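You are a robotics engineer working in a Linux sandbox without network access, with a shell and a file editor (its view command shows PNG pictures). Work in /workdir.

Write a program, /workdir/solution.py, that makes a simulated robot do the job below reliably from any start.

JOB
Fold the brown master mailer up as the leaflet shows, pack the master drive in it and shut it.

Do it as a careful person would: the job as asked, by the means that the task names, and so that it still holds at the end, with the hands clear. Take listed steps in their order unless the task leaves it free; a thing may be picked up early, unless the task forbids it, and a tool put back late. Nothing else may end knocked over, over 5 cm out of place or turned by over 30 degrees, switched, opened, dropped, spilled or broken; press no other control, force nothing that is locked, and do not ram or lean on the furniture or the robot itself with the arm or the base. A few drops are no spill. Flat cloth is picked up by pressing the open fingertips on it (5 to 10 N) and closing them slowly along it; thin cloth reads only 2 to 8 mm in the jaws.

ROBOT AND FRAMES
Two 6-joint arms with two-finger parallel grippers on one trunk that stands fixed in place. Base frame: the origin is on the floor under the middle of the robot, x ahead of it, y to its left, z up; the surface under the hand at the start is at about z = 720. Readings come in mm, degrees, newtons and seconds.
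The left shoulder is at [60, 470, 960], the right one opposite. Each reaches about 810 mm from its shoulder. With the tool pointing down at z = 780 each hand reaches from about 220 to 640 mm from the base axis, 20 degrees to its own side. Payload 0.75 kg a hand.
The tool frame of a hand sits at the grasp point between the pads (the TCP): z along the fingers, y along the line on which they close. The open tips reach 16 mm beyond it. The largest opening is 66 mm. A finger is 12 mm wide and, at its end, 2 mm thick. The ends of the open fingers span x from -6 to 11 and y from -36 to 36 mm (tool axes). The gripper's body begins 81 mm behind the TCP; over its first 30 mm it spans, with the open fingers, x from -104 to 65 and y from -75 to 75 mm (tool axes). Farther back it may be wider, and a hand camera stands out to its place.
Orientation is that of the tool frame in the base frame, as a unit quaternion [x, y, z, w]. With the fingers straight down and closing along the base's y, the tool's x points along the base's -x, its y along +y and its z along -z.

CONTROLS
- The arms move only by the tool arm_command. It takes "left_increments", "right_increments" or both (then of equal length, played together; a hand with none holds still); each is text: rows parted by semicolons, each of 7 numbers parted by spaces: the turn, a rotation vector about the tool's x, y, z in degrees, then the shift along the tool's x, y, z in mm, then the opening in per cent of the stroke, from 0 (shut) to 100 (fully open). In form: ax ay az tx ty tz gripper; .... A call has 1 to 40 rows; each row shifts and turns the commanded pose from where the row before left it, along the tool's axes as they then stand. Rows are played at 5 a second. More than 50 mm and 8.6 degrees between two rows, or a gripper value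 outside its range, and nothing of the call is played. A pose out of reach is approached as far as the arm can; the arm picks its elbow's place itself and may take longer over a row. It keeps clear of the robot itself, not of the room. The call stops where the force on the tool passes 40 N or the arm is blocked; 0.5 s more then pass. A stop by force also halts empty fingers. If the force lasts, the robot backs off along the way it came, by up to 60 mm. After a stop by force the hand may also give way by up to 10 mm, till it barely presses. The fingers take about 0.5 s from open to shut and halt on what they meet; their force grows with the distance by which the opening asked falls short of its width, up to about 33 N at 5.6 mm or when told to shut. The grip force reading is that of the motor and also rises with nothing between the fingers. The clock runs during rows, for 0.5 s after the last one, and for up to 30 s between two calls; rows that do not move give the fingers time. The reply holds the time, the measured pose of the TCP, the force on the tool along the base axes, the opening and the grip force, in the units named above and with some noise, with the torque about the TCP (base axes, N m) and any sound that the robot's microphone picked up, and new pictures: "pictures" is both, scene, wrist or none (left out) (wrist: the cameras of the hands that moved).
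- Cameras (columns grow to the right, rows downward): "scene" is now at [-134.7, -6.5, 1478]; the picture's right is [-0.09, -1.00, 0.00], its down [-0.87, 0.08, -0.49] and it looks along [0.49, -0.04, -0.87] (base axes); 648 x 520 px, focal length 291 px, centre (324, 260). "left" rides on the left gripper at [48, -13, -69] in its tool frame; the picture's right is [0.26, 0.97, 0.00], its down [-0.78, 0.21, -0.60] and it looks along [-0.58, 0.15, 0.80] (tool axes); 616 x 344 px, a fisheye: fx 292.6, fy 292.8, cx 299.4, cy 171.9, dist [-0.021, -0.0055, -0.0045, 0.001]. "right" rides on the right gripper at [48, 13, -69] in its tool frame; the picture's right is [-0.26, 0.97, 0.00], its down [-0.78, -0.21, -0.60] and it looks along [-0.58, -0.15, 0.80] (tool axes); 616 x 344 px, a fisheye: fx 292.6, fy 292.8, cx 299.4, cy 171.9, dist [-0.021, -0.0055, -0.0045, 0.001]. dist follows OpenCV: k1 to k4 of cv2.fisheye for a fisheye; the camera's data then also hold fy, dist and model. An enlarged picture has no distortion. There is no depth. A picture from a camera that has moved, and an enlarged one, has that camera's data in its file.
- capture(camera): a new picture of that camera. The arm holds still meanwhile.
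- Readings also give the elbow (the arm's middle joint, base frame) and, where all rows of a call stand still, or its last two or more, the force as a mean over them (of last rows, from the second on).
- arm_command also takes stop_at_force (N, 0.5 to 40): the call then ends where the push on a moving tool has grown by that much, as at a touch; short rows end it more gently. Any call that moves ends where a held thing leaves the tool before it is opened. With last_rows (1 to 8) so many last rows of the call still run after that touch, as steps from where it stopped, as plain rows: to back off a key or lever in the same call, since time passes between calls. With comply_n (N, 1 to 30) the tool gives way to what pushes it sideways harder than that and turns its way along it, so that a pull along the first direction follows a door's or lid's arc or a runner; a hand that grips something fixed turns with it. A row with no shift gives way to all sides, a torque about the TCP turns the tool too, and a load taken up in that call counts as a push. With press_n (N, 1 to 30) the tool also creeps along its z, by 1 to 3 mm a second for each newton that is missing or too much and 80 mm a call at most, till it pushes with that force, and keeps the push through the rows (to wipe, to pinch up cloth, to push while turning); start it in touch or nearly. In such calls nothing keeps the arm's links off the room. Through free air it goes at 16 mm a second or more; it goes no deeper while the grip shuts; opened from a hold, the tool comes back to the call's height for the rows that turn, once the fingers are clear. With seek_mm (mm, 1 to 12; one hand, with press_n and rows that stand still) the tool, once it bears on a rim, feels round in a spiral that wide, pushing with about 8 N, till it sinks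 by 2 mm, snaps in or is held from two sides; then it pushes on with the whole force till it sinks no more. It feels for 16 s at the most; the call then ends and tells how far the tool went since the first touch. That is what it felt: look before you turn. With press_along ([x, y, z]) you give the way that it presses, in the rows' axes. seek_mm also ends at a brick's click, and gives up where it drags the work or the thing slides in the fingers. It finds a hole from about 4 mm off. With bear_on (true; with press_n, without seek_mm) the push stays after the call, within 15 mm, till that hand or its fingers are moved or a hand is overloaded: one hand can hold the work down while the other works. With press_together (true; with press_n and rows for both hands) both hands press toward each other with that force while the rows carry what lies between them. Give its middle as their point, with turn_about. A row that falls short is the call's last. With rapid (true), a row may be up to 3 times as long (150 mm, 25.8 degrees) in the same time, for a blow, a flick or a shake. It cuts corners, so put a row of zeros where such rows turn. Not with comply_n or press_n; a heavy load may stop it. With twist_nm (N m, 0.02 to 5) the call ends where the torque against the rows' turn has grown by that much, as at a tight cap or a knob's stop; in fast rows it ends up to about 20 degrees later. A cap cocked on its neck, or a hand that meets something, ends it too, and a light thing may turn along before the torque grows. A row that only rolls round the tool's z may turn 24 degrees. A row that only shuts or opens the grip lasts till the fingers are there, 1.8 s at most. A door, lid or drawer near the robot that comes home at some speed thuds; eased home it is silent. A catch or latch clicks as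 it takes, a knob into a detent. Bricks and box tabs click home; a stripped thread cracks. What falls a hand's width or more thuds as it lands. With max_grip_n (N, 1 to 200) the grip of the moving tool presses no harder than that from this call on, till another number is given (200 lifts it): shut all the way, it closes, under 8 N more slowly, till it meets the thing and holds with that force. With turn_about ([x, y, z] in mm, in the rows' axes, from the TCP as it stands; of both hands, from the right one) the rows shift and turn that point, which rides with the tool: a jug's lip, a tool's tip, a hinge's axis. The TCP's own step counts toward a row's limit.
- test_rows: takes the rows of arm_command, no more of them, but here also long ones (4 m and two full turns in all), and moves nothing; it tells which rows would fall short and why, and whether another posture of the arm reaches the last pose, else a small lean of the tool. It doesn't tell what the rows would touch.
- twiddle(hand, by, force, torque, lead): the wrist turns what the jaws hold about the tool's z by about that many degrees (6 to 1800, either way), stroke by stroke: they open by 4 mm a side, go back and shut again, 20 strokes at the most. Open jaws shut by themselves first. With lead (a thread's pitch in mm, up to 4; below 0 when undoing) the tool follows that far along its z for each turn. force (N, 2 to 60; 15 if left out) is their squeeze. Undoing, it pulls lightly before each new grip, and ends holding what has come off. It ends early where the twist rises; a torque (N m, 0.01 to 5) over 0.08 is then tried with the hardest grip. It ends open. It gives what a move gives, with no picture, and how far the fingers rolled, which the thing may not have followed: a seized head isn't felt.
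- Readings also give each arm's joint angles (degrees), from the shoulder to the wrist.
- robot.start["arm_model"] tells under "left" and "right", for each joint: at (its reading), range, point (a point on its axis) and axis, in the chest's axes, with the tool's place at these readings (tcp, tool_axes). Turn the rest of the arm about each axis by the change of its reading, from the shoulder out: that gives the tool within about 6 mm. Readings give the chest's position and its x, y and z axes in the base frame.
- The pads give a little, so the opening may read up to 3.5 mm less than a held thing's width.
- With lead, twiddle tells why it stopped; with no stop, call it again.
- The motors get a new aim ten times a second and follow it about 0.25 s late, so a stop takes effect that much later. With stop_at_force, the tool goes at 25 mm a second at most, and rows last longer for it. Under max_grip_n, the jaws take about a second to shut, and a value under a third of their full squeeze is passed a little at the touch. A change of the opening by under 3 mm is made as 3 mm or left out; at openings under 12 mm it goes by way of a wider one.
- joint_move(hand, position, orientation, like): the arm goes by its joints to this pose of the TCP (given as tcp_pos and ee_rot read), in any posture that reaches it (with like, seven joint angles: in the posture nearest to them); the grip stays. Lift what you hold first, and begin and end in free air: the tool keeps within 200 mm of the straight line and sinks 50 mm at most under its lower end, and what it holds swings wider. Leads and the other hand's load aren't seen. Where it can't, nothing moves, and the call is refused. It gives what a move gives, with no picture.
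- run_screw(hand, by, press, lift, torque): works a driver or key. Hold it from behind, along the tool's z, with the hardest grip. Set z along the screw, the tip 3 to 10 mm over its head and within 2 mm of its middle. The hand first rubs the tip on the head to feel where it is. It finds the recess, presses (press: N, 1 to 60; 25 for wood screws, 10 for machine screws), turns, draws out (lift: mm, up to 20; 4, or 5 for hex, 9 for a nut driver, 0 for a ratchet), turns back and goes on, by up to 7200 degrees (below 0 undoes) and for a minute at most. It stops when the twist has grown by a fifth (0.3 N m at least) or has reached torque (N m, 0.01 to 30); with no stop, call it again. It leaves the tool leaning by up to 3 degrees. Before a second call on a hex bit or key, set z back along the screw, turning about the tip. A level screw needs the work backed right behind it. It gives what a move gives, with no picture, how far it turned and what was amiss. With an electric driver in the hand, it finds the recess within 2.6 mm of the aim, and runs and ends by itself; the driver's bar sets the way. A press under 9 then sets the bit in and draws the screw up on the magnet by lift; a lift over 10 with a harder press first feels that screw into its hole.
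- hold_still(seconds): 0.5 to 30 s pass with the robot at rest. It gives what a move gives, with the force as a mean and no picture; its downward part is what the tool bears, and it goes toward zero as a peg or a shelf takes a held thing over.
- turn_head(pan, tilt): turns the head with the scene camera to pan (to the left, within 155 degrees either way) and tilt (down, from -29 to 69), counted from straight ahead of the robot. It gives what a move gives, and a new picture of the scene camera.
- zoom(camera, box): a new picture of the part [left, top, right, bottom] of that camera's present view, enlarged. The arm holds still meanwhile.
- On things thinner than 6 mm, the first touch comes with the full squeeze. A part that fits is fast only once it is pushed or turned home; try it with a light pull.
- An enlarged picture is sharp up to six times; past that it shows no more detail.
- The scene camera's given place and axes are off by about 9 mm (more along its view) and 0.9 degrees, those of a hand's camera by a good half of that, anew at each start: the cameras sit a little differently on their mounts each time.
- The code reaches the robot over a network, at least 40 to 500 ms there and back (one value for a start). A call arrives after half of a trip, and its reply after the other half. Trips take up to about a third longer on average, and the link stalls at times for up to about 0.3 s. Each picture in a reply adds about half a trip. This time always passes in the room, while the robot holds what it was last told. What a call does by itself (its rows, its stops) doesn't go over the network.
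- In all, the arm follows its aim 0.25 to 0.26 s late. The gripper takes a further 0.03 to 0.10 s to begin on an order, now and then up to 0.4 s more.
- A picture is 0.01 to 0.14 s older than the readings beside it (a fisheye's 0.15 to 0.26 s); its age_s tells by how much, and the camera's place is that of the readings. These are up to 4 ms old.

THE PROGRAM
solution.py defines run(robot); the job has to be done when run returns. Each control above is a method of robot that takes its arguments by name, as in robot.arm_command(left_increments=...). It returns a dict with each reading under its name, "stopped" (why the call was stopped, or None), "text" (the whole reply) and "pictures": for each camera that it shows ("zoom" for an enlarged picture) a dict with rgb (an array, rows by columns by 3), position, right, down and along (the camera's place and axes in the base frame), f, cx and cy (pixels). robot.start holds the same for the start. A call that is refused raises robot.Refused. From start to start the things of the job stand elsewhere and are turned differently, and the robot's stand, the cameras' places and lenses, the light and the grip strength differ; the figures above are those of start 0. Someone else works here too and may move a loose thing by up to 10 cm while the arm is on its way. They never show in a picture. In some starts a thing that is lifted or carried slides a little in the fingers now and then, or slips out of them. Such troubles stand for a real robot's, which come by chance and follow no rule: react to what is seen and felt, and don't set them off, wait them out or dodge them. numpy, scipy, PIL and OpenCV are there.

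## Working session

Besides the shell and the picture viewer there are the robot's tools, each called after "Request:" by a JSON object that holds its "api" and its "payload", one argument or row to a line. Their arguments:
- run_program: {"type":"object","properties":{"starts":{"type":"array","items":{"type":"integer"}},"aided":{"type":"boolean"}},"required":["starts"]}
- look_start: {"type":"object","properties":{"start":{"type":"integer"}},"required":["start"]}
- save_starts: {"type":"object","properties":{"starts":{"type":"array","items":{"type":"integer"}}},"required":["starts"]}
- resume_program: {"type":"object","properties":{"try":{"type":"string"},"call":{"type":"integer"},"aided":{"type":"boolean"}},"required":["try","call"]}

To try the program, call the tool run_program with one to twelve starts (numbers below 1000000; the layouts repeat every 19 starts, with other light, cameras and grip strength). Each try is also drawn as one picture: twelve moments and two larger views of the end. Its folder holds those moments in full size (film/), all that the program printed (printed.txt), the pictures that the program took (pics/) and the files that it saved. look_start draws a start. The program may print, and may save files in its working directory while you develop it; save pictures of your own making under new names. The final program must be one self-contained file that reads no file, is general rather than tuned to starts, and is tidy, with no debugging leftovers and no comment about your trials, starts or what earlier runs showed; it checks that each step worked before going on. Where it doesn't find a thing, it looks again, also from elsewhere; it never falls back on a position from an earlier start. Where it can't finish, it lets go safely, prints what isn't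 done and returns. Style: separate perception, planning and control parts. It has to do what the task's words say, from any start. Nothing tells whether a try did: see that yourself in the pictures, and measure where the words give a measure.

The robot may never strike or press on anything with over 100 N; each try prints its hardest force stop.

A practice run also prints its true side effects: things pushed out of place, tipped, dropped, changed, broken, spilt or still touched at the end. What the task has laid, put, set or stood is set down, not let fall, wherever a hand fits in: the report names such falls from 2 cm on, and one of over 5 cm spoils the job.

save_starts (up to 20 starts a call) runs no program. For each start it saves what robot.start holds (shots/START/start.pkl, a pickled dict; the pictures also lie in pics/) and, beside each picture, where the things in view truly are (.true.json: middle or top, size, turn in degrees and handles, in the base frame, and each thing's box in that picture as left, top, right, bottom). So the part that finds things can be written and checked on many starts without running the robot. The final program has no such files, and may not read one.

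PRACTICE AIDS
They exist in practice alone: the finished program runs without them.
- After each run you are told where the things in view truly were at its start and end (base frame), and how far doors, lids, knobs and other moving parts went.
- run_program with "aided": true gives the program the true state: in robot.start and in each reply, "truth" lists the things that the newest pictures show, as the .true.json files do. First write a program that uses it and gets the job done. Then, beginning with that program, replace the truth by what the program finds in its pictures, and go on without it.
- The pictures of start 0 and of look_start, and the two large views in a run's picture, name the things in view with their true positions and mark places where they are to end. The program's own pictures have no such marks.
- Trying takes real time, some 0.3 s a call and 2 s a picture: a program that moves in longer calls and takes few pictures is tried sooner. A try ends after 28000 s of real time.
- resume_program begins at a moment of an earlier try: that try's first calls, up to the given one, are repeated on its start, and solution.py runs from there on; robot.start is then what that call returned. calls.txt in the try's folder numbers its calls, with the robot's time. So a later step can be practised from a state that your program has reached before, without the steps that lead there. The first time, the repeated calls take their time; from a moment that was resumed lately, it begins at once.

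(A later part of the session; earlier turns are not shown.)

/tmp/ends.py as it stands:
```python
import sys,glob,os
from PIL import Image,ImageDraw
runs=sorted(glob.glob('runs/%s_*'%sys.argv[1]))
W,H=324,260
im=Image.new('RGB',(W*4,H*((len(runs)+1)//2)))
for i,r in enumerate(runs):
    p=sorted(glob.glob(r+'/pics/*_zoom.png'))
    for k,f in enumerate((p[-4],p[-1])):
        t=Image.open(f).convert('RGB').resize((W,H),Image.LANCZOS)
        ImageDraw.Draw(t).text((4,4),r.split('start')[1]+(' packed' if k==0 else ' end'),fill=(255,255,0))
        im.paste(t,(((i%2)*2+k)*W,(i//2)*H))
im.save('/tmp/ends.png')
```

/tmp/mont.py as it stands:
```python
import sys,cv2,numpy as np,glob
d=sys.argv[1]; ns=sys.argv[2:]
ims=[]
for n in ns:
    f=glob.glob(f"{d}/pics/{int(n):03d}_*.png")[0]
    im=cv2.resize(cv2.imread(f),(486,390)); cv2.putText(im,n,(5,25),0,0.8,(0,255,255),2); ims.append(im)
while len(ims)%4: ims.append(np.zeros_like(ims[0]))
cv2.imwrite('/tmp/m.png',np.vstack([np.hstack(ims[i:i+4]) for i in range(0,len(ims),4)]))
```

View /tmp/m.png

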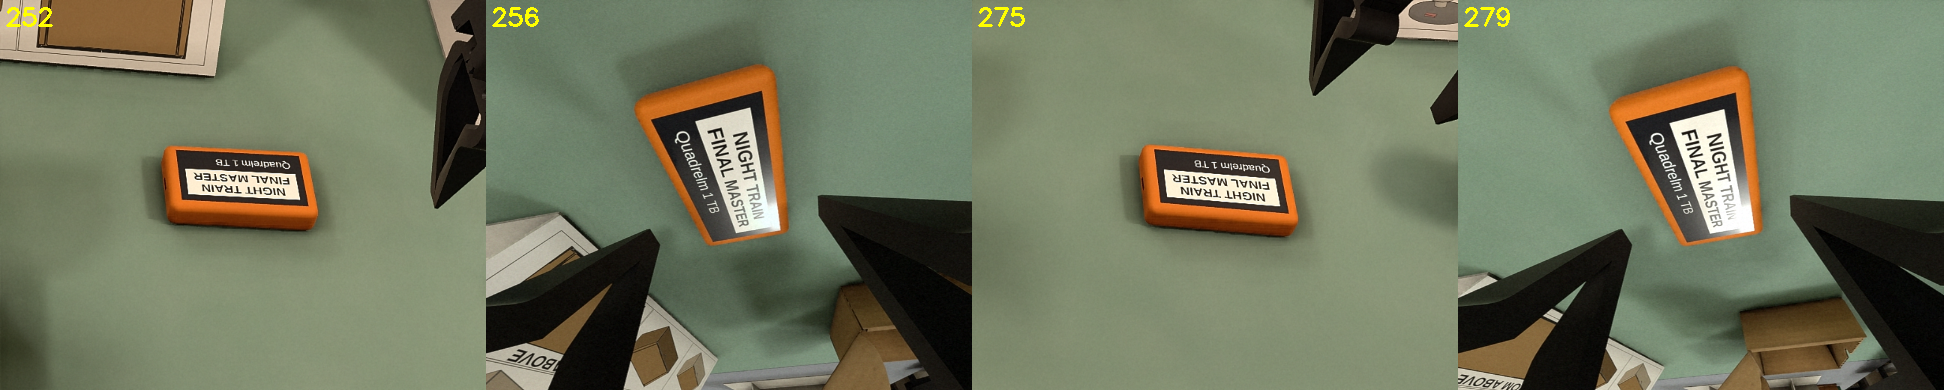

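Request:
{"api": "run_program", "payload": {
  "starts": [6010,6011,6012,6013,6014,6015,6016,6017,6018],
  "aided": false
}}

```text
start 6010: the program ran to its end; ended at 668 s after 267 calls; force stops 0; side effects: none; picture: runs/093_start6010/film.png
truly, at the start (base frame, mm): brown master mailer middle [278.0, 118.0, 721.0], turned -83.0 degrees; master drive middle [467.0, -90.0, 730.0], turned 107.0 degrees; brown master mailer inside top [282.0, 118.0, 723.0], turned -83.0 degrees; brown master mailer left lid wing middle [432.0, 232.0, 721.0], turned to 0.0 degrees (shut 90.0, open 0.0); brown master mailer left back ear middle [347.0, 236.0, 721.0], turned to 0.0 degrees (shut 90.0, open 0.0); brown master mailer lid middle [442.0, 137.0, 721.0], turned to -0.0 degrees (shut 90.0, open 0.0); brown master mailer back wall middle [361.0, 127.0, 721.0], turned to -0.0 degrees (shut 90.0, open 0.0); brown master mailer left outer wall middle [265.0, 232.0, 721.0], turned to -0.0 degrees (shut 90.0, open 0.0); brown master mailer left wall top middle [262.0, 261.0, 721.0], turned to 0.0 degrees (shut 90.0, open 0.0); brown master mailer left inner wall middle [258.0, 291.0, 721.0], turned to 0.0 degrees (shut 90.0, open 0.0); brown master mailer right wall top middle [295.0, -26.0, 721.0], turned to 0.0 degrees (shut 90.0, open 0.0); brown master mailer right inner wall middle [299.0, -55.0, 721.0], turned to 0.0 degrees (shut 90.0, open 0.0); brown master mailer tuck flap middle [519.0, 146.0, 721.0], turned to -0.0 degrees (shut 90.0, open 0.0); brown master mailer right outer wall middle [292.0, 3.0, 721.0], turned to -0.0 degrees (shut 90.0, open 0.0); brown master mailer right front ear middle [210.0, -1.0, 721.0], turned to -0.0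 degrees (shut 90.0, open 0.0); brown master mailer right back ear middle [372.0, 18.0, 721.0], turned to 0.0 degrees (shut 90.0, open 0.0)
truly, at the end (base frame, mm): brown master mailer middle [352.0, 43.0, 721.0], turned -87.0 degrees; master drive middle [354.0, 40.0, 733.0], turned 93.0 degrees; brown master mailer inside top [356.0, 44.0, 723.0], turned -87.0 degrees; microphone grille middle [270.0, -295.0, 753.0], turned -90.0 degrees; microphone capsule middle [360.0, -295.0, 745.0], turned -90.0 degrees; microphone sleeve middle [450.0, -295.0, 768.0], turned -90.0 degrees; brown master mailer left wall top middle [348.0, 128.0, 775.0], turned to 80.0 degrees (shut 90.0, open 0.0); valve microphone chassis middle [380.0, -435.0, 796.0], turned -90.0 degrees; brown master mailer left outer wall middle [347.0, 132.0, 748.0], turned to 89.6 degrees (shut 90.0, open 0.0); brown master mailer left front ear middle [315.0, 127.0, 747.0], turned to 89.5 degrees (shut 90.0, open 0.0); brown master mailer left inner wall middle [348.0, 125.0, 750.0], turned to 99.2 degrees (shut 90.0, open 0.0); brown master mailer left lid wing middle [348.0, 117.0, 753.0], turned to 99.9 degrees (shut 90.0, open 0.0); brown master mailer left back ear middle [379.0, 130.0, 746.0], turned to 89.5 degrees (shut 90.0, open 0.0); brown master mailer right wall top middle [357.0, -42.0, 775.0], turned to 82.8 degrees (shut 90.0, open 0.0); brown master mailer right front ear middle [325.0, -43.0, 747.0], turned to 89.5 degrees (shut 90.0, open 0.0); brown master mailer right outer wall middle [357.0, -45.0, 748.0], turned to 89.5 degrees (shut 90.0, open 0.0)
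truly, parts that move: brown master mailer left lid wing turns from 90 (shut) to 0 (open) degrees: 0 at the start, -34.4 to 172 on the way, 99.9 at the end; brown master mailer left back ear turns from 90 (shut) to 0 (open) degrees: 0 at the start, -40.7 to 161.3 on the way, 89.5 at the end; brown master mailer lid turns from 90 (shut) to 0 (open) degrees: -0 at the start, -74.9 to 91.1 on the way, 91.1 at the end; brown master mailer back wall turns from 90 (shut) to 0 (open) degrees: -0 at the start, -0.1 to 151.5 on the way, 91.3 at the end; brown master mailer left outer wall turns from 90 (shut) to 0 (open) degrees: -0 at the start, -0.1 to 90.6 on the way, 89.6 at the end; brown master mailer left wall top turns from 90 (shut) to 0 (open) degrees: 0 at the start, 0 to 99 on the way, 80 at the end; brown master mailer left inner wall turns from 90 (shut) to 0 (open) degrees: 0 at the start, 0 to 100.2 on the way, 99.2 at the end; brown master mailer right wall top turns from 90 (shut) to 0 (open) degrees: 0 at the start, -6.5 to 99 on the way, 82.8 at the end
packing the drive: the fingers missed the drive
The mailer is folded, packed and shut.

start 6011: the program ran to its end; ended at 584 s after 249 calls; force stops 0; side effects: none; picture: runs/093_start6011/film.png
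truly, at the start (base frame, mm): brown master mailer middle [345.0, 90.0, 721.0], turned -125.0 degrees; master drive middle [491.0, -219.0, 730.0], turned -123.0 degrees; brown master mailer inside top [348.0, 88.0, 723.0], turned -125.0 degrees; brown master mailer left front ear middle [341.0, 227.0, 721.0], turned to -0.0 degrees (shut 90.0, open 0.0); brown master mailer left outer wall middle [411.0, 184.0, 721.0], turned to -0.0 degrees (shut 90.0, open 0.0); brown master mailer left wall top middle [428.0, 209.0, 721.0], turned to 0.0 degrees (shut 90.0, open 0.0); brown master mailer left inner wall middle [445.0, 233.0, 721.0], turned to 0.0 degrees (shut 90.0, open 0.0); brown master mailer front wall middle [277.0, 137.0, 721.0], turned to 0.0 degrees (shut 90.0, open 0.0); brown master mailer left back ear middle [475.0, 133.0, 721.0], turned to 0.0 degrees (shut 90.0, open 0.0); brown master mailer right back ear middle [349.0, -47.0, 721.0], turned to 0.0 degrees (shut 90.0, open 0.0); brown master mailer right inner wall middle [245.0, -53.0, 721.0], turned to 0.0 degrees (shut 90.0, open 0.0); brown master mailer right lid wing middle [426.0, -84.0, 721.0], turned to 0.0 degrees (shut 90.0, open 0.0); brown master mailer back wall middle [413.0, 42.0, 721.0], turned to -0.0 degrees (shut 90.0, open 0.0); brown master mailer right wall top middle [262.0, -29.0, 721.0], turned to 0.0 degrees (shut 90.0, open 0.0); brown master mailer right outer wall middle [279.0, -4.0, 721.0], turned to -0.0 degrees (shut 90.0, open 0.0); brown master mailer right front ear middle [215.0, 47.0, 721.0], turned to -0.0 degrees (shut 90.0, open 0.0)
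truly, at the end (base frame, mm): brown master mailer middle [348.0, 55.0, 721.0], turned -88.0 degrees; master drive middle [345.0, 52.0, 733.0], turned -88.0 degrees; brown master mailer inside top [352.0, 55.0, 723.0], turned -88.0 degrees; microphone grille middle [270.0, -395.0, 753.0], turned -90.0 degrees; microphone capsule middle [360.0, -395.0, 745.0], turned -90.0 degrees; brown master mailer left wall top middle [345.0, 140.0, 775.0], turned to 80.0 degrees (shut 90.0, open 0.0); microphone sleeve middle [450.0, -395.0, 768.0], turned -90.0 degrees; brown master mailer left outer wall middle [345.0, 144.0, 748.0], turned to 89.6 degrees (shut 90.0, open 0.0); brown master mailer left front ear middle [313.0, 139.0, 747.0], turned to 89.5 degrees (shut 90.0, open 0.0); brown master mailer left inner wall middle [345.0, 136.0, 750.0], turned to 99.1 degrees (shut 90.0, open 0.0); brown master mailer left lid wing middle [346.0, 129.0, 753.0], turned to 99.7 degrees (shut 90.0, open 0.0); brown master mailer left back ear middle [376.0, 141.0, 746.0], turned to 89.5 degrees (shut 90.0, open 0.0); brown master mailer right wall top middle [351.0, -30.0, 775.0], turned to 80.8 degrees (shut 90.0, open 0.0); brown master mailer right outer wall middle [351.0, -33.0, 748.0], turned to 89.5 degrees (shut 90.0, open 0.0); brown master mailer right front ear middle [319.0, -31.0, 747.0], turned to 89.5 degrees (shut 90.0, open 0.0); brown master mailer right inner wall middle [351.0, -26.0, 750.0], turned to 98.4 degrees (shut 90.0, open 0.0)
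truly, parts that move: brown master mailer left front ear turns from 90 (shut) to 0 (open) degrees: -0 at the start, -21.7 to 160.8 on the way, 89.5 at the end; brown master mailer left outer wall turns from 90 (shut) to 0 (open) degrees: -0 at the start, -0 to 90.5 on the way, 89.6 at the end; brown master mailer left wall top turns from 90 (shut) to 0 (open) degrees: 0 at the start, 0 to 99.5 on the way, 80 at the end; brown master mailer left inner wall turns from 90 (shut) to 0 (open) degrees: 0 at the start, 0 to 100.1 on the way, 99.1 at the end; brown master mailer front wall turns from 90 (shut) to 0 (open) degrees: 0 at the start, -0.1 to 145.9 on the way, 89.2 at the end; brown master mailer left back ear turns from 90 (shut) to 0 (open) degrees: 0 at the start, -33.9 to 161.5 on the way, 89.5 at the end; brown master mailer right back ear turns from 90 (shut) to 0 (open) degrees: 0 at the start, -15.6 to 159.6 on the way, 89.5 at the end; brown master mailer right inner wall turns from 90 (shut) to 0 (open) degrees: 0 at the start, -2.7 to 99.7 on the way, 98.4 at the end
The mailer is folded, packed and shut.

start 6012: the program ran to its end; ended at 740 s after 266 calls; force stops 0; side effects: none; picture: runs/093_start6012/film.png
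truly, at the start (base frame, mm): brown master mailer middle [368.0, 140.0, 721.0], turned -66.0 degrees; master drive middle [410.0, -192.0, 730.0], turned -6.0 degrees; brown master mailer inside top [371.0, 142.0, 723.0], turned -66.0 degrees; brown master mailer right front ear middle [338.0, 7.0, 721.0], turned to -0.0 degrees (shut 90.0, open 0.0); brown master mailer right inner wall middle [438.0, -19.0, 721.0], turned to 0.0 degrees (shut 90.0, open 0.0); microphone grille middle [270.0, -295.0, 753.0], turned -90.0 degrees; brown master mailer right wall top middle [427.0, 8.0, 721.0], turned to 0.0 degrees (shut 90.0, open 0.0); brown master mailer front wall middle [292.0, 106.0, 721.0], turned to 0.0 degrees (shut 90.0, open 0.0); brown master mailer right outer wall middle [414.0, 35.0, 721.0], turned to -0.0 degrees (shut 90.0, open 0.0); microphone sleeve middle [450.0, -295.0, 768.0], turned -90.0 degrees; microphone capsule middle [360.0, -295.0, 745.0], turned -90.0 degrees; brown master mailer left front ear middle [248.0, 207.0, 721.0], turned to -0.0 degrees (shut 90.0, open 0.0); brown master mailer left outer wall middle [321.0, 245.0, 721.0], turned to -0.0 degrees (shut 90.0, open 0.0); brown master mailer left wall top middle [309.0, 272.0, 721.0], turned to 0.0 degrees (shut 90.0, open 0.0); brown master mailer back wall middle [444.0, 174.0, 721.0], turned to -0.0 degrees (shut 90.0, open 0.0); brown master mailer left back ear middle [398.0, 273.0, 721.0], turned to 0.0 degrees (shut 90.0, open 0.0)
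truly, at the end (base frame, mm): brown master mailer middle [346.0, 47.0, 721.0], turned -86.0 degrees; master drive middle [349.0, 48.0, 733.0], turned 94.0 degrees; brown master mailer inside top [350.0, 48.0, 723.0], turned -86.0 degrees; microphone grille middle [270.0, -295.0, 753.0], turned -90.0 degrees; microphone capsule middle [360.0, -295.0, 745.0], turned -90.0 degrees; microphone sleeve middle [450.0, -295.0, 768.0], turned -90.0 degrees; brown master mailer left wall top middle [340.0, 132.0, 775.0], turned to 79.4 degrees (shut 90.0, open 0.0); valve microphone chassis middle [380.0, -435.0, 796.0], turned -90.0 degrees; brown master mailer left outer wall middle [340.0, 136.0, 748.0], turned to 89.6 degrees (shut 90.0, open 0.0); brown master mailer left front ear middle [308.0, 130.0, 747.0], turned to 89.5 degrees (shut 90.0, open 0.0); brown master mailer left inner wall middle [340.0, 128.0, 750.0], turned to 99.7 degrees (shut 90.0, open 0.0); brown master mailer left lid wing middle [341.0, 121.0, 753.0], turned to 100.2 degrees (shut 90.0, open 0.0); brown master mailer left back ear middle [371.0, 134.0, 746.0], turned to 89.5 degrees (shut 90.0, open 0.0); brown master mailer right wall top middle [352.0, -38.0, 775.0], turned to 81.0 degrees (shut 90.0, open 0.0); brown master mailer right front ear middle [320.0, -40.0, 747.0], turned to 89.5 degrees (shut 90.0, open 0.0); brown master mailer right outer wall middle [353.0, -41.0, 748.0], turned to 89.5 degrees (shut 90.0, open 0.0)
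truly, parts that move: brown master mailer right front ear turns from 90 (shut) to 0 (open) degrees: -0 at the start, -25.9 to 172 on the way, 89.5 at the end; brown master mailer right inner wall turns from 90 (shut) to 0 (open) degrees: 0 at the start, -4.4 to 99.6 on the way, 98.1 at the end; brown master mailer right wall top turns from 90 (shut) to 0 (open) degrees: 0 at the start, -6.2 to 98.4 on the way, 81 at the end; brown master mailer front wall turns from 90 (shut) to 0 (open) degrees: 0 at the start, -0.1 to 147.4 on the way, 89.2 at the end; brown master mailer right outer wall turns from 90 (shut) to 0 (open) degrees: -0 at the start, -0 to 90.6 on the way, 89.5 at the end; brown master mailer left front ear turns from 90 (shut) to 0 (open) degrees: -0 at the start, -25.9 to 158.7 on the way, 89.5 at the end; brown master mailer left outer wall turns from 90 (shut) to 0 (open) degrees: -0 at the start, -0.1 to 90.5 on the way, 89.6 at the end; brown master mailer left wall top turns from 90 (shut) to 0 (open) degrees: 0 at the start, 0 to 99.1 on the way, 79.4 at the end
The mailer is folded, packed and shut.

start 6013: the program ran to its end; ended at 629 s after 249 calls; force stops 0; side effects: none; picture: runs/093_start6013/film.png
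truly, at the start (base frame, mm): brown master mailer middle [283.0, 114.0, 721.0], turned -130.0 degrees; master drive middle [472.0, -147.0, 730.0], turned -13.0 degrees; brown master mailer inside top [286.0, 111.0, 723.0], turned -130.0 degrees; brown master mailer right lid wing middle [349.0, -66.0, 721.0], turned to 0.0 degrees (shut 90.0, open 0.0); brown master mailer right back ear middle [276.0, -23.0, 721.0], turned to 0.0 degrees (shut 90.0, open 0.0); brown master mailer lid middle [410.0, 9.0, 721.0], turned to -0.0 degrees (shut 90.0, open 0.0); brown master mailer left inner wall middle [394.0, 248.0, 721.0], turned to 0.0 degrees (shut 90.0, open 0.0); brown master mailer tuck flap middle [470.0, -41.0, 721.0], turned to -0.0 degrees (shut 90.0, open 0.0); brown master mailer back wall middle [347.0, 61.0, 721.0], turned to -0.0 degrees (shut 90.0, open 0.0); brown master mailer left wall top middle [376.0, 225.0, 721.0], turned to 0.0 degrees (shut 90.0, open 0.0); brown master mailer right outer wall middle [210.0, 25.0, 721.0], turned to -0.0 degrees (shut 90.0, open 0.0); brown master mailer right wall top middle [191.0, 2.0, 721.0], turned to 0.0 degrees (shut 90.0, open 0.0); brown master mailer left outer wall middle [357.0, 202.0, 721.0], turned to -0.0 degrees (shut 90.0, open 0.0); brown master mailer right inner wall middle [172.0, -20.0, 721.0], turned to 0.0 degrees (shut 90.0, open 0.0); brown master mailer left front ear middle [290.0, 250.0, 721.0], turned to -0.0 degrees (shut 90.0, open 0.0); brown master mailer left lid wing middle [472.0, 82.0, 721.0], turned to 0.0 degrees (shut 90.0, open 0.0)
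truly, at the end (base frame, mm): brown master mailer middle [344.0, 52.0, 721.0], turned -88.0 degrees; master drive middle [340.0, 50.0, 733.0], turned -88.0 degrees; brown master mailer inside top [348.0, 52.0, 723.0], turned -88.0 degrees; microphone sleeve middle [400.0, -345.0, 768.0], turned -90.0 degrees; microphone grille middle [220.0, -345.0, 753.0], turned -90.0 degrees; microphone capsule middle [310.0, -345.0, 745.0], turned -90.0 degrees; brown master mailer left wall top middle [340.0, 137.0, 775.0], turned to 80.0 degrees (shut 90.0, open 0.0); brown master mailer left outer wall middle [340.0, 141.0, 748.0], turned to 89.6 degrees (shut 90.0, open 0.0); brown master mailer left front ear middle [308.0, 136.0, 747.0], turned to 89.5 degrees (shut 90.0, open 0.0); brown master mailer left inner wall middle [341.0, 133.0, 750.0], turned to 99.1 degrees (shut 90.0, open 0.0); brown master mailer left lid wing middle [341.0, 125.0, 753.0], turned to 102.1 degrees (shut 90.0, open 0.0); brown master mailer left back ear middle [372.0, 138.0, 746.0], turned to 89.5 degrees (shut 90.0, open 0.0); brown master mailer right wall top middle [347.0, -33.0, 775.0], turned to 80.4 degrees (shut 90.0, open 0.0); valve microphone chassis middle [330.0, -485.0, 796.0], turned -90.0 degrees; brown master mailer right outer wall middle [347.0, -36.0, 748.0], turned to 89.5 degrees (shut 90.0, open 0.0); brown master mailer right front ear middle [315.0, -34.0, 747.0], turned to 89.5 degrees (shut 90.0, open 0.0)
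truly, parts that move: brown master mailer right lid wing turns from 90 (shut) to 0 (open) degrees: 0 at the start, -0.2 to 172 on the way, 99.1 at the end; brown master mailer right back ear turns from 90 (shut) to 0 (open) degrees: 0 at the start, -15.8 to 151.2 on the way, 89.5 at the end; brown master mailer lid turns from 90 (shut) to 0 (open) degrees: -0 at the start, -75.6 to 91.1 on the way, 91.1 at the end; brown master mailer left inner wall turns from 90 (shut) to 0 (open) degrees: 0 at the start, 0 to 100.2 on the way, 99.1 at the end; brown master mailer tuck flap turns from 90 (shut) to 0 (open) degrees: -0 at the start, -1 to 117.1 on the way, 88.5 at the end; brown master mailer back wall turns from 90 (shut) to 0 (open) degrees: -0 at the start, -0.1 to 149.8 on the way, 91.3 at the end; brown master mailer left wall top turns from 90 (shut) to 0 (open) degrees: 0 at the start, 0 to 99.5 on the way, 80 at the end; brown master mailer right outer wall turns from 90 (shut) to 0 (open) degrees: -0 at the start, -0.1 to 90.5 on the way, 89.5 at the end
The mailer is folded, packed and shut.

start 6014: the program ran to its end; ended at 612 s after 250 calls; force stops 0; side effects: none; picture: runs/093_start6014/film.png
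truly, at the start (base frame, mm): brown master mailer middle [304.0, 232.0, 721.0], turned -86.0 degrees; master drive middle [319.0, -111.0, 730.0], turned -27.0 degrees; brown master mailer inside top [308.0, 232.0, 723.0], turned -86.0 degrees; brown master mailer right inner wall middle [317.0, 58.0, 721.0], turned to 0.0 degrees (shut 90.0, open 0.0); brown master mailer right wall top middle [315.0, 87.0, 721.0], turned to 0.0 degrees (shut 90.0, open 0.0); brown master mailer right outer wall middle [313.0, 117.0, 721.0], turned to -0.0 degrees (shut 90.0, open 0.0); brown master mailer right front ear middle [231.0, 117.0, 721.0], turned to -0.0 degrees (shut 90.0, open 0.0); brown master mailer right back ear middle [394.0, 128.0, 721.0], turned to 0.0 degrees (shut 90.0, open 0.0); brown master mailer front wall middle [222.0, 226.0, 721.0], turned to 0.0 degrees (shut 90.0, open 0.0); brown master mailer left inner wall middle [292.0, 406.0, 721.0], turned to 0.0 degrees (shut 90.0, open 0.0); brown master mailer left wall top middle [294.0, 376.0, 721.0], turned to 0.0 degrees (shut 90.0, open 0.0); brown master mailer right lid wing middle [476.0, 148.0, 721.0], turned to 0.0 degrees (shut 90.0, open 0.0); brown master mailer left outer wall middle [296.0, 347.0, 721.0], turned to -0.0 degrees (shut 90.0, open 0.0); brown master mailer left back ear middle [378.0, 347.0, 721.0], turned to 0.0 degrees (shut 90.0, open 0.0); brown master mailer back wall middle [387.0, 238.0, 721.0], turned to -0.0 degrees (shut 90.0, open 0.0); microphone grille middle [270.0, -245.0, 753.0], turned -90.0 degrees
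truly, at the end (base frame, mm): brown master mailer middle [362.0, 53.0, 721.0], turned -87.0 degrees; master drive middle [363.0, 43.0, 733.0], turned -87.0 degrees; brown master mailer inside top [366.0, 54.0, 723.0], turned -87.0 degrees; microphone grille middle [270.0, -245.0, 753.0], turned -90.0 degrees; microphone capsule middle [360.0, -245.0, 745.0], turned -90.0 degrees; microphone sleeve middle [450.0, -245.0, 768.0], turned -90.0 degrees; valve microphone chassis middle [380.0, -385.0, 796.0], turned -90.0 degrees; brown master mailer left wall top middle [357.0, 138.0, 775.0], turned to 80.3 degrees (shut 90.0, open 0.0); brown master mailer left outer wall middle [357.0, 142.0, 748.0], turned to 89.6 degrees (shut 90.0, open 0.0); brown master mailer left front ear middle [325.0, 136.0, 747.0], turned to 89.5 degrees (shut 90.0, open 0.0); brown master mailer left inner wall middle [357.0, 135.0, 750.0], turned to 98.8 degrees (shut 90.0, open 0.0); brown master mailer left lid wing middle [358.0, 127.0, 753.0], turned to 98.3 degrees (shut 90.0, open 0.0); brown master mailer left back ear middle [388.0, 140.0, 746.0], turned to 89.5 degrees (shut 90.0, open 0.0); brown master mailer right wall top middle [367.0, -32.0, 775.0], turned to 80.5 degrees (shut 90.0, open 0.0); brown master mailer right front ear middle [335.0, -33.0, 747.0], turned to 89.5 degrees (shut 90.0, open 0.0); brown master mailer right outer wall middle [367.0, -35.0, 748.0], turned to 89.5 degrees (shut 90.0, open 0.0)
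truly, parts that move: brown master mailer right inner wall turns from 90 (shut) to 0 (open) degrees: 0 at the start, -3.2 to 100.1 on the way, 98.6 at the end; brown master mailer right wall top turns from 90 (shut) to 0 (open) degrees: 0 at the start, -4.4 to 98.5 on the way, 80.5 at the end; brown master mailer right outer wall turns from 90 (shut) to 0 (open) degrees: -0 at the start, -0.1 to 90.6 on the way, 89.5 at the end; brown master mailer right front ear turns from 90 (shut) to 0 (open) degrees: -0 at the start, -32.9 to 172 on the way, 89.5 at the end; brown master mailer right back ear turns from 90 (shut) to 0 (open) degrees: 0 at the start, -18.5 to 163.1 on the way, 89.5 at the end; brown master mailer front wall turns from 90 (shut) to 0 (open) degrees: 0 at the start, -0.1 to 149.7 on the way, 89.3 at the end; brown master mailer left inner wall turns from 90 (shut) to 0 (open) degrees: 0 at the start, 0 to 105.2 on the way, 98.8 at the end; brown master mailer left wall top turns from 90 (shut) to 0 (open) degrees: 0 at the start, 0 to 99.5 on the way, 80.3 at the end
The mailer is folded, packed and shut.

start 6015: the program ran to its end; ended at 589 s after 241 calls; force stops 0; side effects: none; picture: runs/093_start6015/film.png
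truly, at the start (base frame, mm): brown master mailer middle [286.0, 143.0, 721.0], turned -82.0 degrees; master drive middle [261.0, -158.0, 730.0], turned -126.0 degrees; brown master mailer inside top [290.0, 144.0, 723.0], turned -82.0 degrees; brown master mailer right inner wall middle [310.0, -29.0, 721.0], turned to 0.0 degrees (shut 90.0, open 0.0); brown master mailer right wall top middle [306.0, 0.0, 721.0], turned to 0.0 degrees (shut 90.0, open 0.0); brown master mailer right outer wall middle [302.0, 29.0, 721.0], turned to -0.0 degrees (shut 90.0, open 0.0); brown master mailer right front ear middle [220.0, 23.0, 721.0], turned to -0.0 degrees (shut 90.0, open 0.0); brown master mailer right back ear middle [382.0, 46.0, 721.0], turned to 0.0 degrees (shut 90.0, open 0.0); brown master mailer front wall middle [204.0, 132.0, 721.0], turned to 0.0 degrees (shut 90.0, open 0.0); microphone grille middle [270.0, -295.0, 753.0], turned -90.0 degrees; brown master mailer right lid wing middle [463.0, 71.0, 721.0], turned to 0.0 degrees (shut 90.0, open 0.0); brown master mailer back wall middle [368.0, 155.0, 721.0], turned to -0.0 degrees (shut 90.0, open 0.0); microphone capsule middle [360.0, -295.0, 745.0], turned -90.0 degrees; brown master mailer left back ear middle [351.0, 263.0, 721.0], turned to 0.0 degrees (shut 90.0, open 0.0); brown master mailer left inner wall middle [261.0, 316.0, 721.0], turned to 0.0 degrees (shut 90.0, open 0.0); brown master mailer left wall top middle [266.0, 287.0, 721.0], turned to 0.0 degrees (shut 90.0, open 0.0)
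truly, at the end (base frame, mm): brown master mailer middle [356.0, 46.0, 721.0], turned -86.0 degrees; master drive middle [358.0, 44.0, 733.0], turned -86.0 degrees; brown master mailer inside top [360.0, 46.0, 723.0], turned -86.0 degrees; microphone grille middle [270.0, -295.0, 753.0], turned -90.0 degrees; microphone capsule middle [360.0, -295.0, 745.0], turned -90.0 degrees; microphone sleeve middle [450.0, -295.0, 768.0], turned -90.0 degrees; brown master mailer left wall top middle [349.0, 130.0, 775.0], turned to 78.9 degrees (shut 90.0, open 0.0); valve microphone chassis middle [380.0, -435.0, 796.0], turned -90.0 degrees; brown master mailer left outer wall middle [349.0, 134.0, 748.0], turned to 89.6 degrees (shut 90.0, open 0.0); brown master mailer left front ear middle [317.0, 128.0, 747.0], turned to 89.5 degrees (shut 90.0, open 0.0); brown master mailer left inner wall middle [350.0, 127.0, 750.0], turned to 100.1 degrees (shut 90.0, open 0.0); brown master mailer left lid wing middle [350.0, 119.0, 753.0], turned to 98.6 degrees (shut 90.0, open 0.0); brown master mailer left back ear middle [381.0, 133.0, 746.0], turned to 89.5 degrees (shut 90.0, open 0.0); brown master mailer right wall top middle [363.0, -39.0, 775.0], turned to 80.8 degrees (shut 90.0, open 0.0); brown master mailer right front ear middle [331.0, -42.0, 747.0], turned to 89.5 degrees (shut 90.0, open 0.0); brown master mailer right outer wall middle [363.0, -43.0, 748.0], turned to 89.5 degrees (shut 90.0, open 0.0)
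truly, parts that move: brown master mailer right inner wall turns from 90 (shut) to 0 (open) degrees: 0 at the start, -4.1 to 99.8 on the way, 98.3 at the end; brown master mailer right wall top turns from 90 (shut) to 0 (open) degrees: 0 at the start, -5.7 to 98.6 on the way, 80.8 at the end; brown master mailer right outer wall turns from 90 (shut) to 0 (open) degrees: -0 at the start, -0 to 90.6 on the way, 89.5 at the end; brown master mailer right front ear turns from 90 (shut) to 0 (open) degrees: -0 at the start, -21.1 to 172 on the way, 89.5 at the end; brown master mailer right back ear turns from 90 (shut) to 0 (open) degrees: 0 at the start, -17.5 to 161.5 on the way, 89.5 at the end; brown master mailer front wall turns from 90 (shut) to 0 (open) degrees: 0 at the start, -0.1 to 145.7 on the way, 89.3 at the end; brown master mailer right lid wing turns from 90 (shut) to 0 (open) degrees: 0 at the start, 0 to 172 on the way, 102.2 at the end; brown master mailer back wall turns from 90 (shut) to 0 (open) degrees: -0 at the start, -0.1 to 92.4 on the way, 91.1 at the end
The mailer is folded, packed and shut.

start 6016: the program ran to its end; ended at 636 s after 227 calls; force stops 0; side effects: none; picture: runs/093_start6016/film.png
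truly, at the start (base frame, mm): brown master mailer middle [315.0, 104.0, 721.0], turned -88.0 degrees; master drive middle [510.0, -174.0, 730.0], turned -57.0 degrees; brown master mailer inside top [319.0, 104.0, 723.0], turned -88.0 degrees; brown master mailer left back ear middle [392.0, 217.0, 721.0], turned to 0.0 degrees (shut 90.0, open 0.0); brown master mailer left outer wall middle [310.0, 219.0, 721.0], turned to -0.0 degrees (shut 90.0, open 0.0); brown master mailer back wall middle [398.0, 107.0, 721.0], turned to -0.0 degrees (shut 90.0, open 0.0); brown master mailer left wall top middle [309.0, 249.0, 721.0], turned to 0.0 degrees (shut 90.0, open 0.0); brown master mailer left lid wing middle [477.0, 207.0, 721.0], turned to 0.0 degrees (shut 90.0, open 0.0); brown master mailer left inner wall middle [308.0, 278.0, 721.0], turned to 0.0 degrees (shut 90.0, open 0.0); brown master mailer lid middle [479.0, 110.0, 721.0], turned to -0.0 degrees (shut 90.0, open 0.0); brown master mailer left front ear middle [229.0, 210.0, 721.0], turned to -0.0 degrees (shut 90.0, open 0.0); brown master mailer front wall middle [232.0, 101.0, 721.0], turned to 0.0 degrees (shut 90.0, open 0.0); brown master mailer right back ear middle [401.0, -2.0, 721.0], turned to 0.0 degrees (shut 90.0, open 0.0); brown master mailer tuck flap middle [557.0, 114.0, 721.0], turned to -0.0 degrees (shut 90.0, open 0.0); brown master mailer right outer wall middle [320.0, -11.0, 721.0], turned to -0.0 degrees (shut 90.0, open 0.0); brown master mailer right lid wing middle [484.0, 14.0, 721.0], turned to 0.0 degrees (shut 90.0, open 0.0)
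truly, at the end (base frame, mm): brown master mailer middle [350.0, 46.0, 721.0], turned -88.0 degrees; master drive middle [352.0, 41.0, 733.0], turned -88.0 degrees; brown master mailer inside top [354.0, 46.0, 723.0], turned -88.0 degrees; microphone grille middle [270.0, -345.0, 753.0], turned -90.0 degrees; microphone capsule middle [360.0, -345.0, 745.0], turned -90.0 degrees; microphone sleeve middle [450.0, -345.0, 768.0], turned -90.0 degrees; brown master mailer left wall top middle [347.0, 131.0, 775.0], turned to 79.7 degrees (shut 90.0, open 0.0); brown master mailer left outer wall middle [347.0, 134.0, 748.0], turned to 89.6 degrees (shut 90.0, open 0.0); brown master mailer left front ear middle [315.0, 129.0, 747.0], turned to 89.5 degrees (shut 90.0, open 0.0); brown master mailer left inner wall middle [347.0, 127.0, 750.0], turned to 99.4 degrees (shut 90.0, open 0.0); brown master mailer left lid wing middle [347.0, 119.0, 753.0], turned to 99.4 degrees (shut 90.0, open 0.0); brown master mailer left back ear middle [378.0, 132.0, 746.0], turned to 89.5 degrees (shut 90.0, open 0.0); brown master mailer right wall top middle [354.0, -40.0, 775.0], turned to 80.3 degrees (shut 90.0, open 0.0); brown master mailer right front ear middle [322.0, -41.0, 747.0], turned to 89.5 degrees (shut 90.0, open 0.0); brown master mailer right outer wall middle [354.0, -43.0, 748.0], turned to 89.6 degrees (shut 90.0, open 0.0); brown master mailer right inner wall middle [354.0, -36.0, 750.0], turned to 98.8 degrees (shut 90.0, open 0.0)
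truly, parts that move: brown master mailer left back ear turns from 90 (shut) to 0 (open) degrees: 0 at the start, -38.4 to 164.2 on the way, 89.5 at the end; brown master mailer left outer wall turns from 90 (shut) to 0 (open) degrees: -0 at the start, -0 to 90.5 on the way, 89.6 at the end; brown master mailer back wall turns from 90 (shut) to 0 (open) degrees: -0 at the start, -0.1 to 92.4 on the way, 91 at the end; brown master mailer left wall top turns from 90 (shut) to 0 (open) degrees: 0 at the start, 0 to 99.4 on the way, 79.7 at the end; brown master mailer left lid wing turns from 90 (shut) to 0 (open) degrees: 0 at the start, -32.8 to 172 on the way, 99.4 at the end; brown master mailer left inner wall turns from 90 (shut) to 0 (open) degrees: 0 at the start, 0 to 108.6 on the way, 99.4 at the end; brown master mailer lid turns from 90 (shut) to 0 (open) degrees: -0 at the start, -74.3 to 91.4 on the way, 91.4 at the end; brown master mailer left front ear turns from 90 (shut) to 0 (open) degrees: -0 at the start, -27.8 to 158.2 on the way, 89.5 at the end
The mailer is folded, packed and shut.

start 6017: the program ran to its end; ended at 572 s after 243 calls; force stops 0; side effects: none; picture: runs/093_start6017/film.png
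truly, at the start (base frame, mm): brown master mailer middle [279.0, 140.0, 721.0], turned -82.0 degrees; master drive middle [510.0, -91.0, 730.0], turned -94.0 degrees; brown master mailer inside top [283.0, 141.0, 723.0], turned -82.0 degrees; brown master mailer left lid wing middle [430.0, 259.0, 721.0], turned to 0.0 degrees (shut 90.0, open 0.0); brown master mailer left back ear middle [345.0, 260.0, 721.0], turned to 0.0 degrees (shut 90.0, open 0.0); brown master mailer right inner wall middle [304.0, -32.0, 721.0], turned to 0.0 degrees (shut 90.0, open 0.0); brown master mailer right wall top middle [300.0, -3.0, 721.0], turned to 0.0 degrees (shut 90.0, open 0.0); brown master mailer left inner wall middle [255.0, 313.0, 721.0], turned to 0.0 degrees (shut 90.0, open 0.0); brown master mailer left wall top middle [259.0, 284.0, 721.0], turned to 0.0 degrees (shut 90.0, open 0.0); brown master mailer lid middle [442.0, 163.0, 721.0], turned to -0.0 degrees (shut 90.0, open 0.0); brown master mailer right back ear middle [375.0, 43.0, 721.0], turned to 0.0 degrees (shut 90.0, open 0.0); brown master mailer right outer wall middle [295.0, 26.0, 721.0], turned to -0.0 degrees (shut 90.0, open 0.0); brown master mailer left outer wall middle [263.0, 254.0, 721.0], turned to -0.0 degrees (shut 90.0, open 0.0); brown master mailer tuck flap middle [519.0, 174.0, 721.0], turned to -0.0 degrees (shut 90.0, open 0.0); brown master mailer back wall middle [361.0, 152.0, 721.0], turned to -0.0 degrees (shut 90.0, open 0.0); brown master mailer right front ear middle [214.0, 20.0, 721.0], turned to -0.0 degrees (shut 90.0, open 0.0)
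truly, at the end (base frame, mm): brown master mailer middle [348.0, 51.0, 721.0], turned -89.0 degrees; master drive middle [352.0, 49.0, 733.0], turned -90.0 degrees; brown master mailer inside top [352.0, 51.0, 723.0], turned -89.0 degrees; microphone grille middle [270.0, -345.0, 753.0], turned -90.0 degrees; microphone capsule middle [360.0, -345.0, 745.0], turned -90.0 degrees; microphone sleeve middle [450.0, -345.0, 768.0], turned -90.0 degrees; brown master mailer left wall top middle [346.0, 136.0, 775.0], turned to 80.1 degrees (shut 90.0, open 0.0); brown master mailer left outer wall middle [346.0, 139.0, 748.0], turned to 89.6 degrees (shut 90.0, open 0.0); brown master mailer left front ear middle [314.0, 135.0, 747.0], turned to 89.5 degrees (shut 90.0, open 0.0); brown master mailer left inner wall middle [346.0, 132.0, 750.0], turned to 99.0 degrees (shut 90.0, open 0.0); brown master mailer left lid wing middle [346.0, 125.0, 753.0], turned to 98.5 degrees (shut 90.0, open 0.0); brown master mailer right wall top middle [349.0, -35.0, 775.0], turned to 81.7 degrees (shut 90.0, open 0.0); brown master mailer left back ear middle [377.0, 136.0, 746.0], turned to 89.5 degrees (shut 90.0, open 0.0); brown master mailer right outer wall middle [350.0, -38.0, 748.0], turned to 89.5 degrees (shut 90.0, open 0.0); brown master mailer right front ear middle [317.0, -35.0, 747.0], turned to 89.5 degrees (shut 90.0, open 0.0); brown master mailer right inner wall middle [349.0, -31.0, 749.0], turned to 97.4 degrees (shut 90.0, open 0.0)
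truly, parts that move: brown master mailer left lid wing turns from 90 (shut) to 0 (open) degrees: 0 at the start, -34.8 to 172 on the way, 98.5 at the end; brown master mailer left back ear turns from 90 (shut) to 0 (open) degrees: 0 at the start, -37.7 to 163.5 on the way, 89.5 at the end; brown master mailer right inner wall turns from 90 (shut) to 0 (open) degrees: 0 at the start, -2.9 to 99.5 on the way, 97.4 at the end; brown master mailer right wall top turns from 90 (shut) to 0 (open) degrees: 0 at the start, -3.9 to 98.9 on the way, 81.7 at the end; brown master mailer left inner wall turns from 90 (shut) to 0 (open) degrees: 0 at the start, 0 to 100 on the way, 99 at the end; brown master mailer left wall top turns from 90 (shut) to 0 (open) degrees: 0 at the start, 0 to 99.1 on the way, 80.1 at the end; brown master mailer lid turns from 90 (shut) to 0 (open) degrees: -0 at the start, -76.7 to 91.2 on the way, 91.2 at the end; brown master mailer right back ear turns from 90 (shut) to 0 (open) degrees: 0 at the start, -17.4 to 163.1 on the way, 89.5 at the end
The mailer is folded, packed and shut.

start 6018: the program ran to its end; ended at 580 s after 243 calls; force stops 0; side effects: none; picture: runs/093_start6018/film.png
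truly, at the start (base frame, mm): brown master mailer middle [320.0, -19.0, 721.0], turned -83.0 degrees; master drive middle [306.0, -287.0, 730.0], turned -85.0 degrees; brown master mailer inside top [324.0, -19.0, 723.0], turned -83.0 degrees; microphone sleeve middle [450.0, -445.0, 768.0], turned -90.0 degrees; microphone grille middle [270.0, -445.0, 753.0], turned -90.0 degrees; microphone capsule middle [360.0, -445.0, 745.0], turned -90.0 degrees; brown master mailer right inner wall middle [340.0, -192.0, 721.0], turned to 0.0 degrees (shut 90.0, open 0.0); brown master mailer right wall top middle [337.0, -163.0, 721.0], turned to 0.0 degrees (shut 90.0, open 0.0); brown master mailer right outer wall middle [333.0, -133.0, 721.0], turned to -0.0 degrees (shut 90.0, open 0.0); brown master mailer front wall middle [238.0, -29.0, 721.0], turned to 0.0 degrees (shut 90.0, open 0.0); brown master mailer right back ear middle [414.0, -118.0, 721.0], turned to 0.0 degrees (shut 90.0, open 0.0); brown master mailer left outer wall middle [307.0, 95.0, 721.0], turned to -0.0 degrees (shut 90.0, open 0.0); brown master mailer left front ear middle [226.0, 80.0, 721.0], turned to -0.0 degrees (shut 90.0, open 0.0); brown master mailer right front ear middle [252.0, -137.0, 721.0], turned to -0.0 degrees (shut 90.0, open 0.0); brown master mailer left wall top middle [303.0, 125.0, 721.0], turned to 0.0 degrees (shut 90.0, open 0.0); valve microphone chassis middle [380.0, -585.0, 796.0], turned -90.0 degrees
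truly, at the end (base frame, mm): brown master mailer middle [355.0, 48.0, 721.0], turned -87.0 degrees; master drive middle [359.0, 46.0, 733.0], turned -87.0 degrees; brown master mailer inside top [359.0, 48.0, 723.0], turned -87.0 degrees; microphone grille middle [270.0, -445.0, 753.0], turned -90.0 degrees; brown master mailer left wall top middle [350.0, 133.0, 775.0], turned to 81.5 degrees (shut 90.0, open 0.0); brown master mailer left outer wall middle [350.0, 136.0, 748.0], turned to 89.5 degrees (shut 90.0, open 0.0); brown master mailer left front ear middle [318.0, 131.0, 747.0], turned to 89.5 degrees (shut 90.0, open 0.0); microphone capsule middle [360.0, -445.0, 745.0], turned -90.0 degrees; brown master mailer left inner wall middle [350.0, 129.0, 749.0], turned to 97.7 degrees (shut 90.0, open 0.0); brown master mailer right wall top middle [360.0, -38.0, 775.0], turned to 81.6 degrees (shut 90.0, open 0.0); microphone sleeve middle [450.0, -445.0, 768.0], turned -90.0 degrees; brown master mailer left lid wing middle [351.0, 120.0, 753.0], turned to 102.0 degrees (shut 90.0, open 0.0); brown master mailer left back ear middle [381.0, 134.0, 746.0], turned to 89.5 degrees (shut 90.0, open 0.0); brown master mailer right front ear middle [328.0, -39.0, 747.0], turned to 89.5 degrees (shut 90.0, open 0.0); brown master mailer right outer wall middle [360.0, -41.0, 748.0], turned to 89.5 degrees (shut 90.0, open 0.0); brown master mailer right inner wall middle [360.0, -34.0, 749.0], turned to 97.6 degrees (shut 90.0, open 0.0)
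truly, parts that move: brown master mailer right inner wall turns from 90 (shut) to 0 (open) degrees: 0 at the start, -7.2 to 98.4 on the way, 97.6 at the end; brown master mailer right wall top turns from 90 (shut) to 0 (open) degrees: 0 at the start, -9.8 to 99.3 on the way, 81.6 at the end; brown master mailer right outer wall turns from 90 (shut) to 0 (open) degrees: -0 at the start, -0.1 to 90.6 on the way, 89.5 at the end; brown master mailer front wall turns from 90 (shut) to 0 (open) degrees: 0 at the start, 0 to 147.3 on the way, 89.2 at the end; brown master mailer right back ear turns from 90 (shut) to 0 (open) degrees: 0 at the start, -19.8 to 164.1 on the way, 89.5 at the end; brown master mailer left outer wall turns from 90 (shut) to 0 (open) degrees: -0 at the start, -0.1 to 90.6 on the way, 89.5 at the end; brown master mailer left front ear turns from 90 (shut) to 0 (open) degrees: -0 at the start, -25.5 to 155.5 on the way, 89.5 at the end; brown master mailer right front ear turns from 90 (shut) to 0 (open) degrees: -0 at the start, -25.5 to 172 on the way, 89.5 at the end
The mailer is folded, packed and shut.
```

```bash
cd /workdir && python3 /tmp/ends.py 093; cmp solution.py runs/093_start6018/solution.py && cmp solution.py runs/092_start6000/solution.py && echo same; tail -58 runs/093_start6010/calls.txt | head -32 | tr '\n' ';'; echo; P=$(ls runs/093_start6010/pics | grep png | tail -26 | cut -c1-3 | tr '\n' ' '); echo $P; grep -l '"f": 3[0-9][0-9]\.' runs/093_start6010/pics/2[3-9]*_zoom.json
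```

```text
same
210 549.9 s zoom;211 550.4 s zoom;212 550.8 s zoom;213 551.2 s zoom;214 551.7 s zoom;215 557.1 s arm_command;216 558.4 s arm_command;217 558.6 s zoom;218 560.6 s arm_command;219 562.6 s arm_command;220 564.5 s arm_command;221 565.9 s arm_command;222 567.6 s arm_command;223 568.6 s arm_command;224 569.8 s arm_command;225 571.1 s arm_command;226 572.8 s arm_command;227 574.4 s arm_command;228 578.1 s arm_command;229 578.4 s zoom;230 579.7 s arm_command;231 580.0 s zoom;232 580.5 s zoom;233 580.9 s zoom;234 581.5 s zoom;235 582.0 s zoom;236 582.4 s zoom;237 582.9 s zoom;238 588.6 s arm_command;239 590.0 s arm_command;240 590.3 s zoom;241 592.2 s arm_command;
238 246 250 251 252 253 254 255 256 259 272 274 275 276 277 278 279 280 283 287 293 294 296 300 311 312
runs/093_start6010/pics/259_zoom.json
runs/093_start6010/pics/283_zoom.json
```

View /tmp/ends.png

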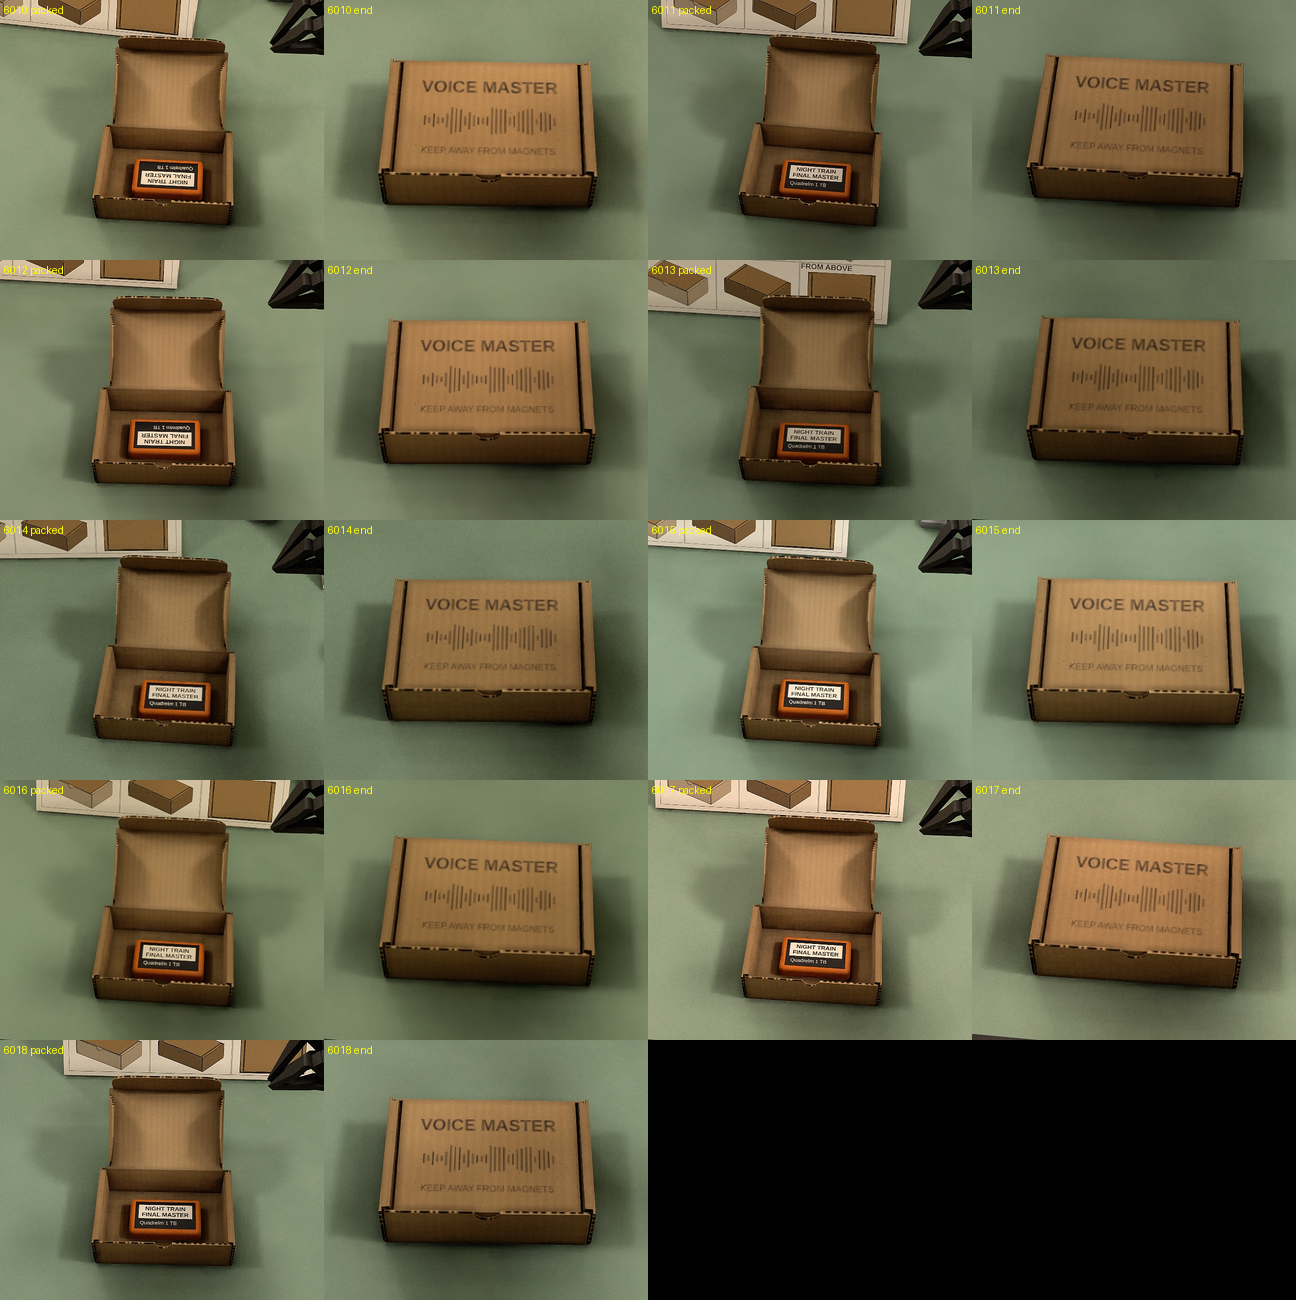

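```bash
cd /workdir && python3 /tmp/mont.py runs/093_start6010 255 259 279 283; for n in 259 283; do cat runs/093_start6010/pics/${n}_zoom.json | tr -d '\n ' | cut -c1-40; echo; done
```

```text
{"position":[479.1,-189.5,844.5],"right"

{"position":[469.0,-241.0,844.4],"right"
```

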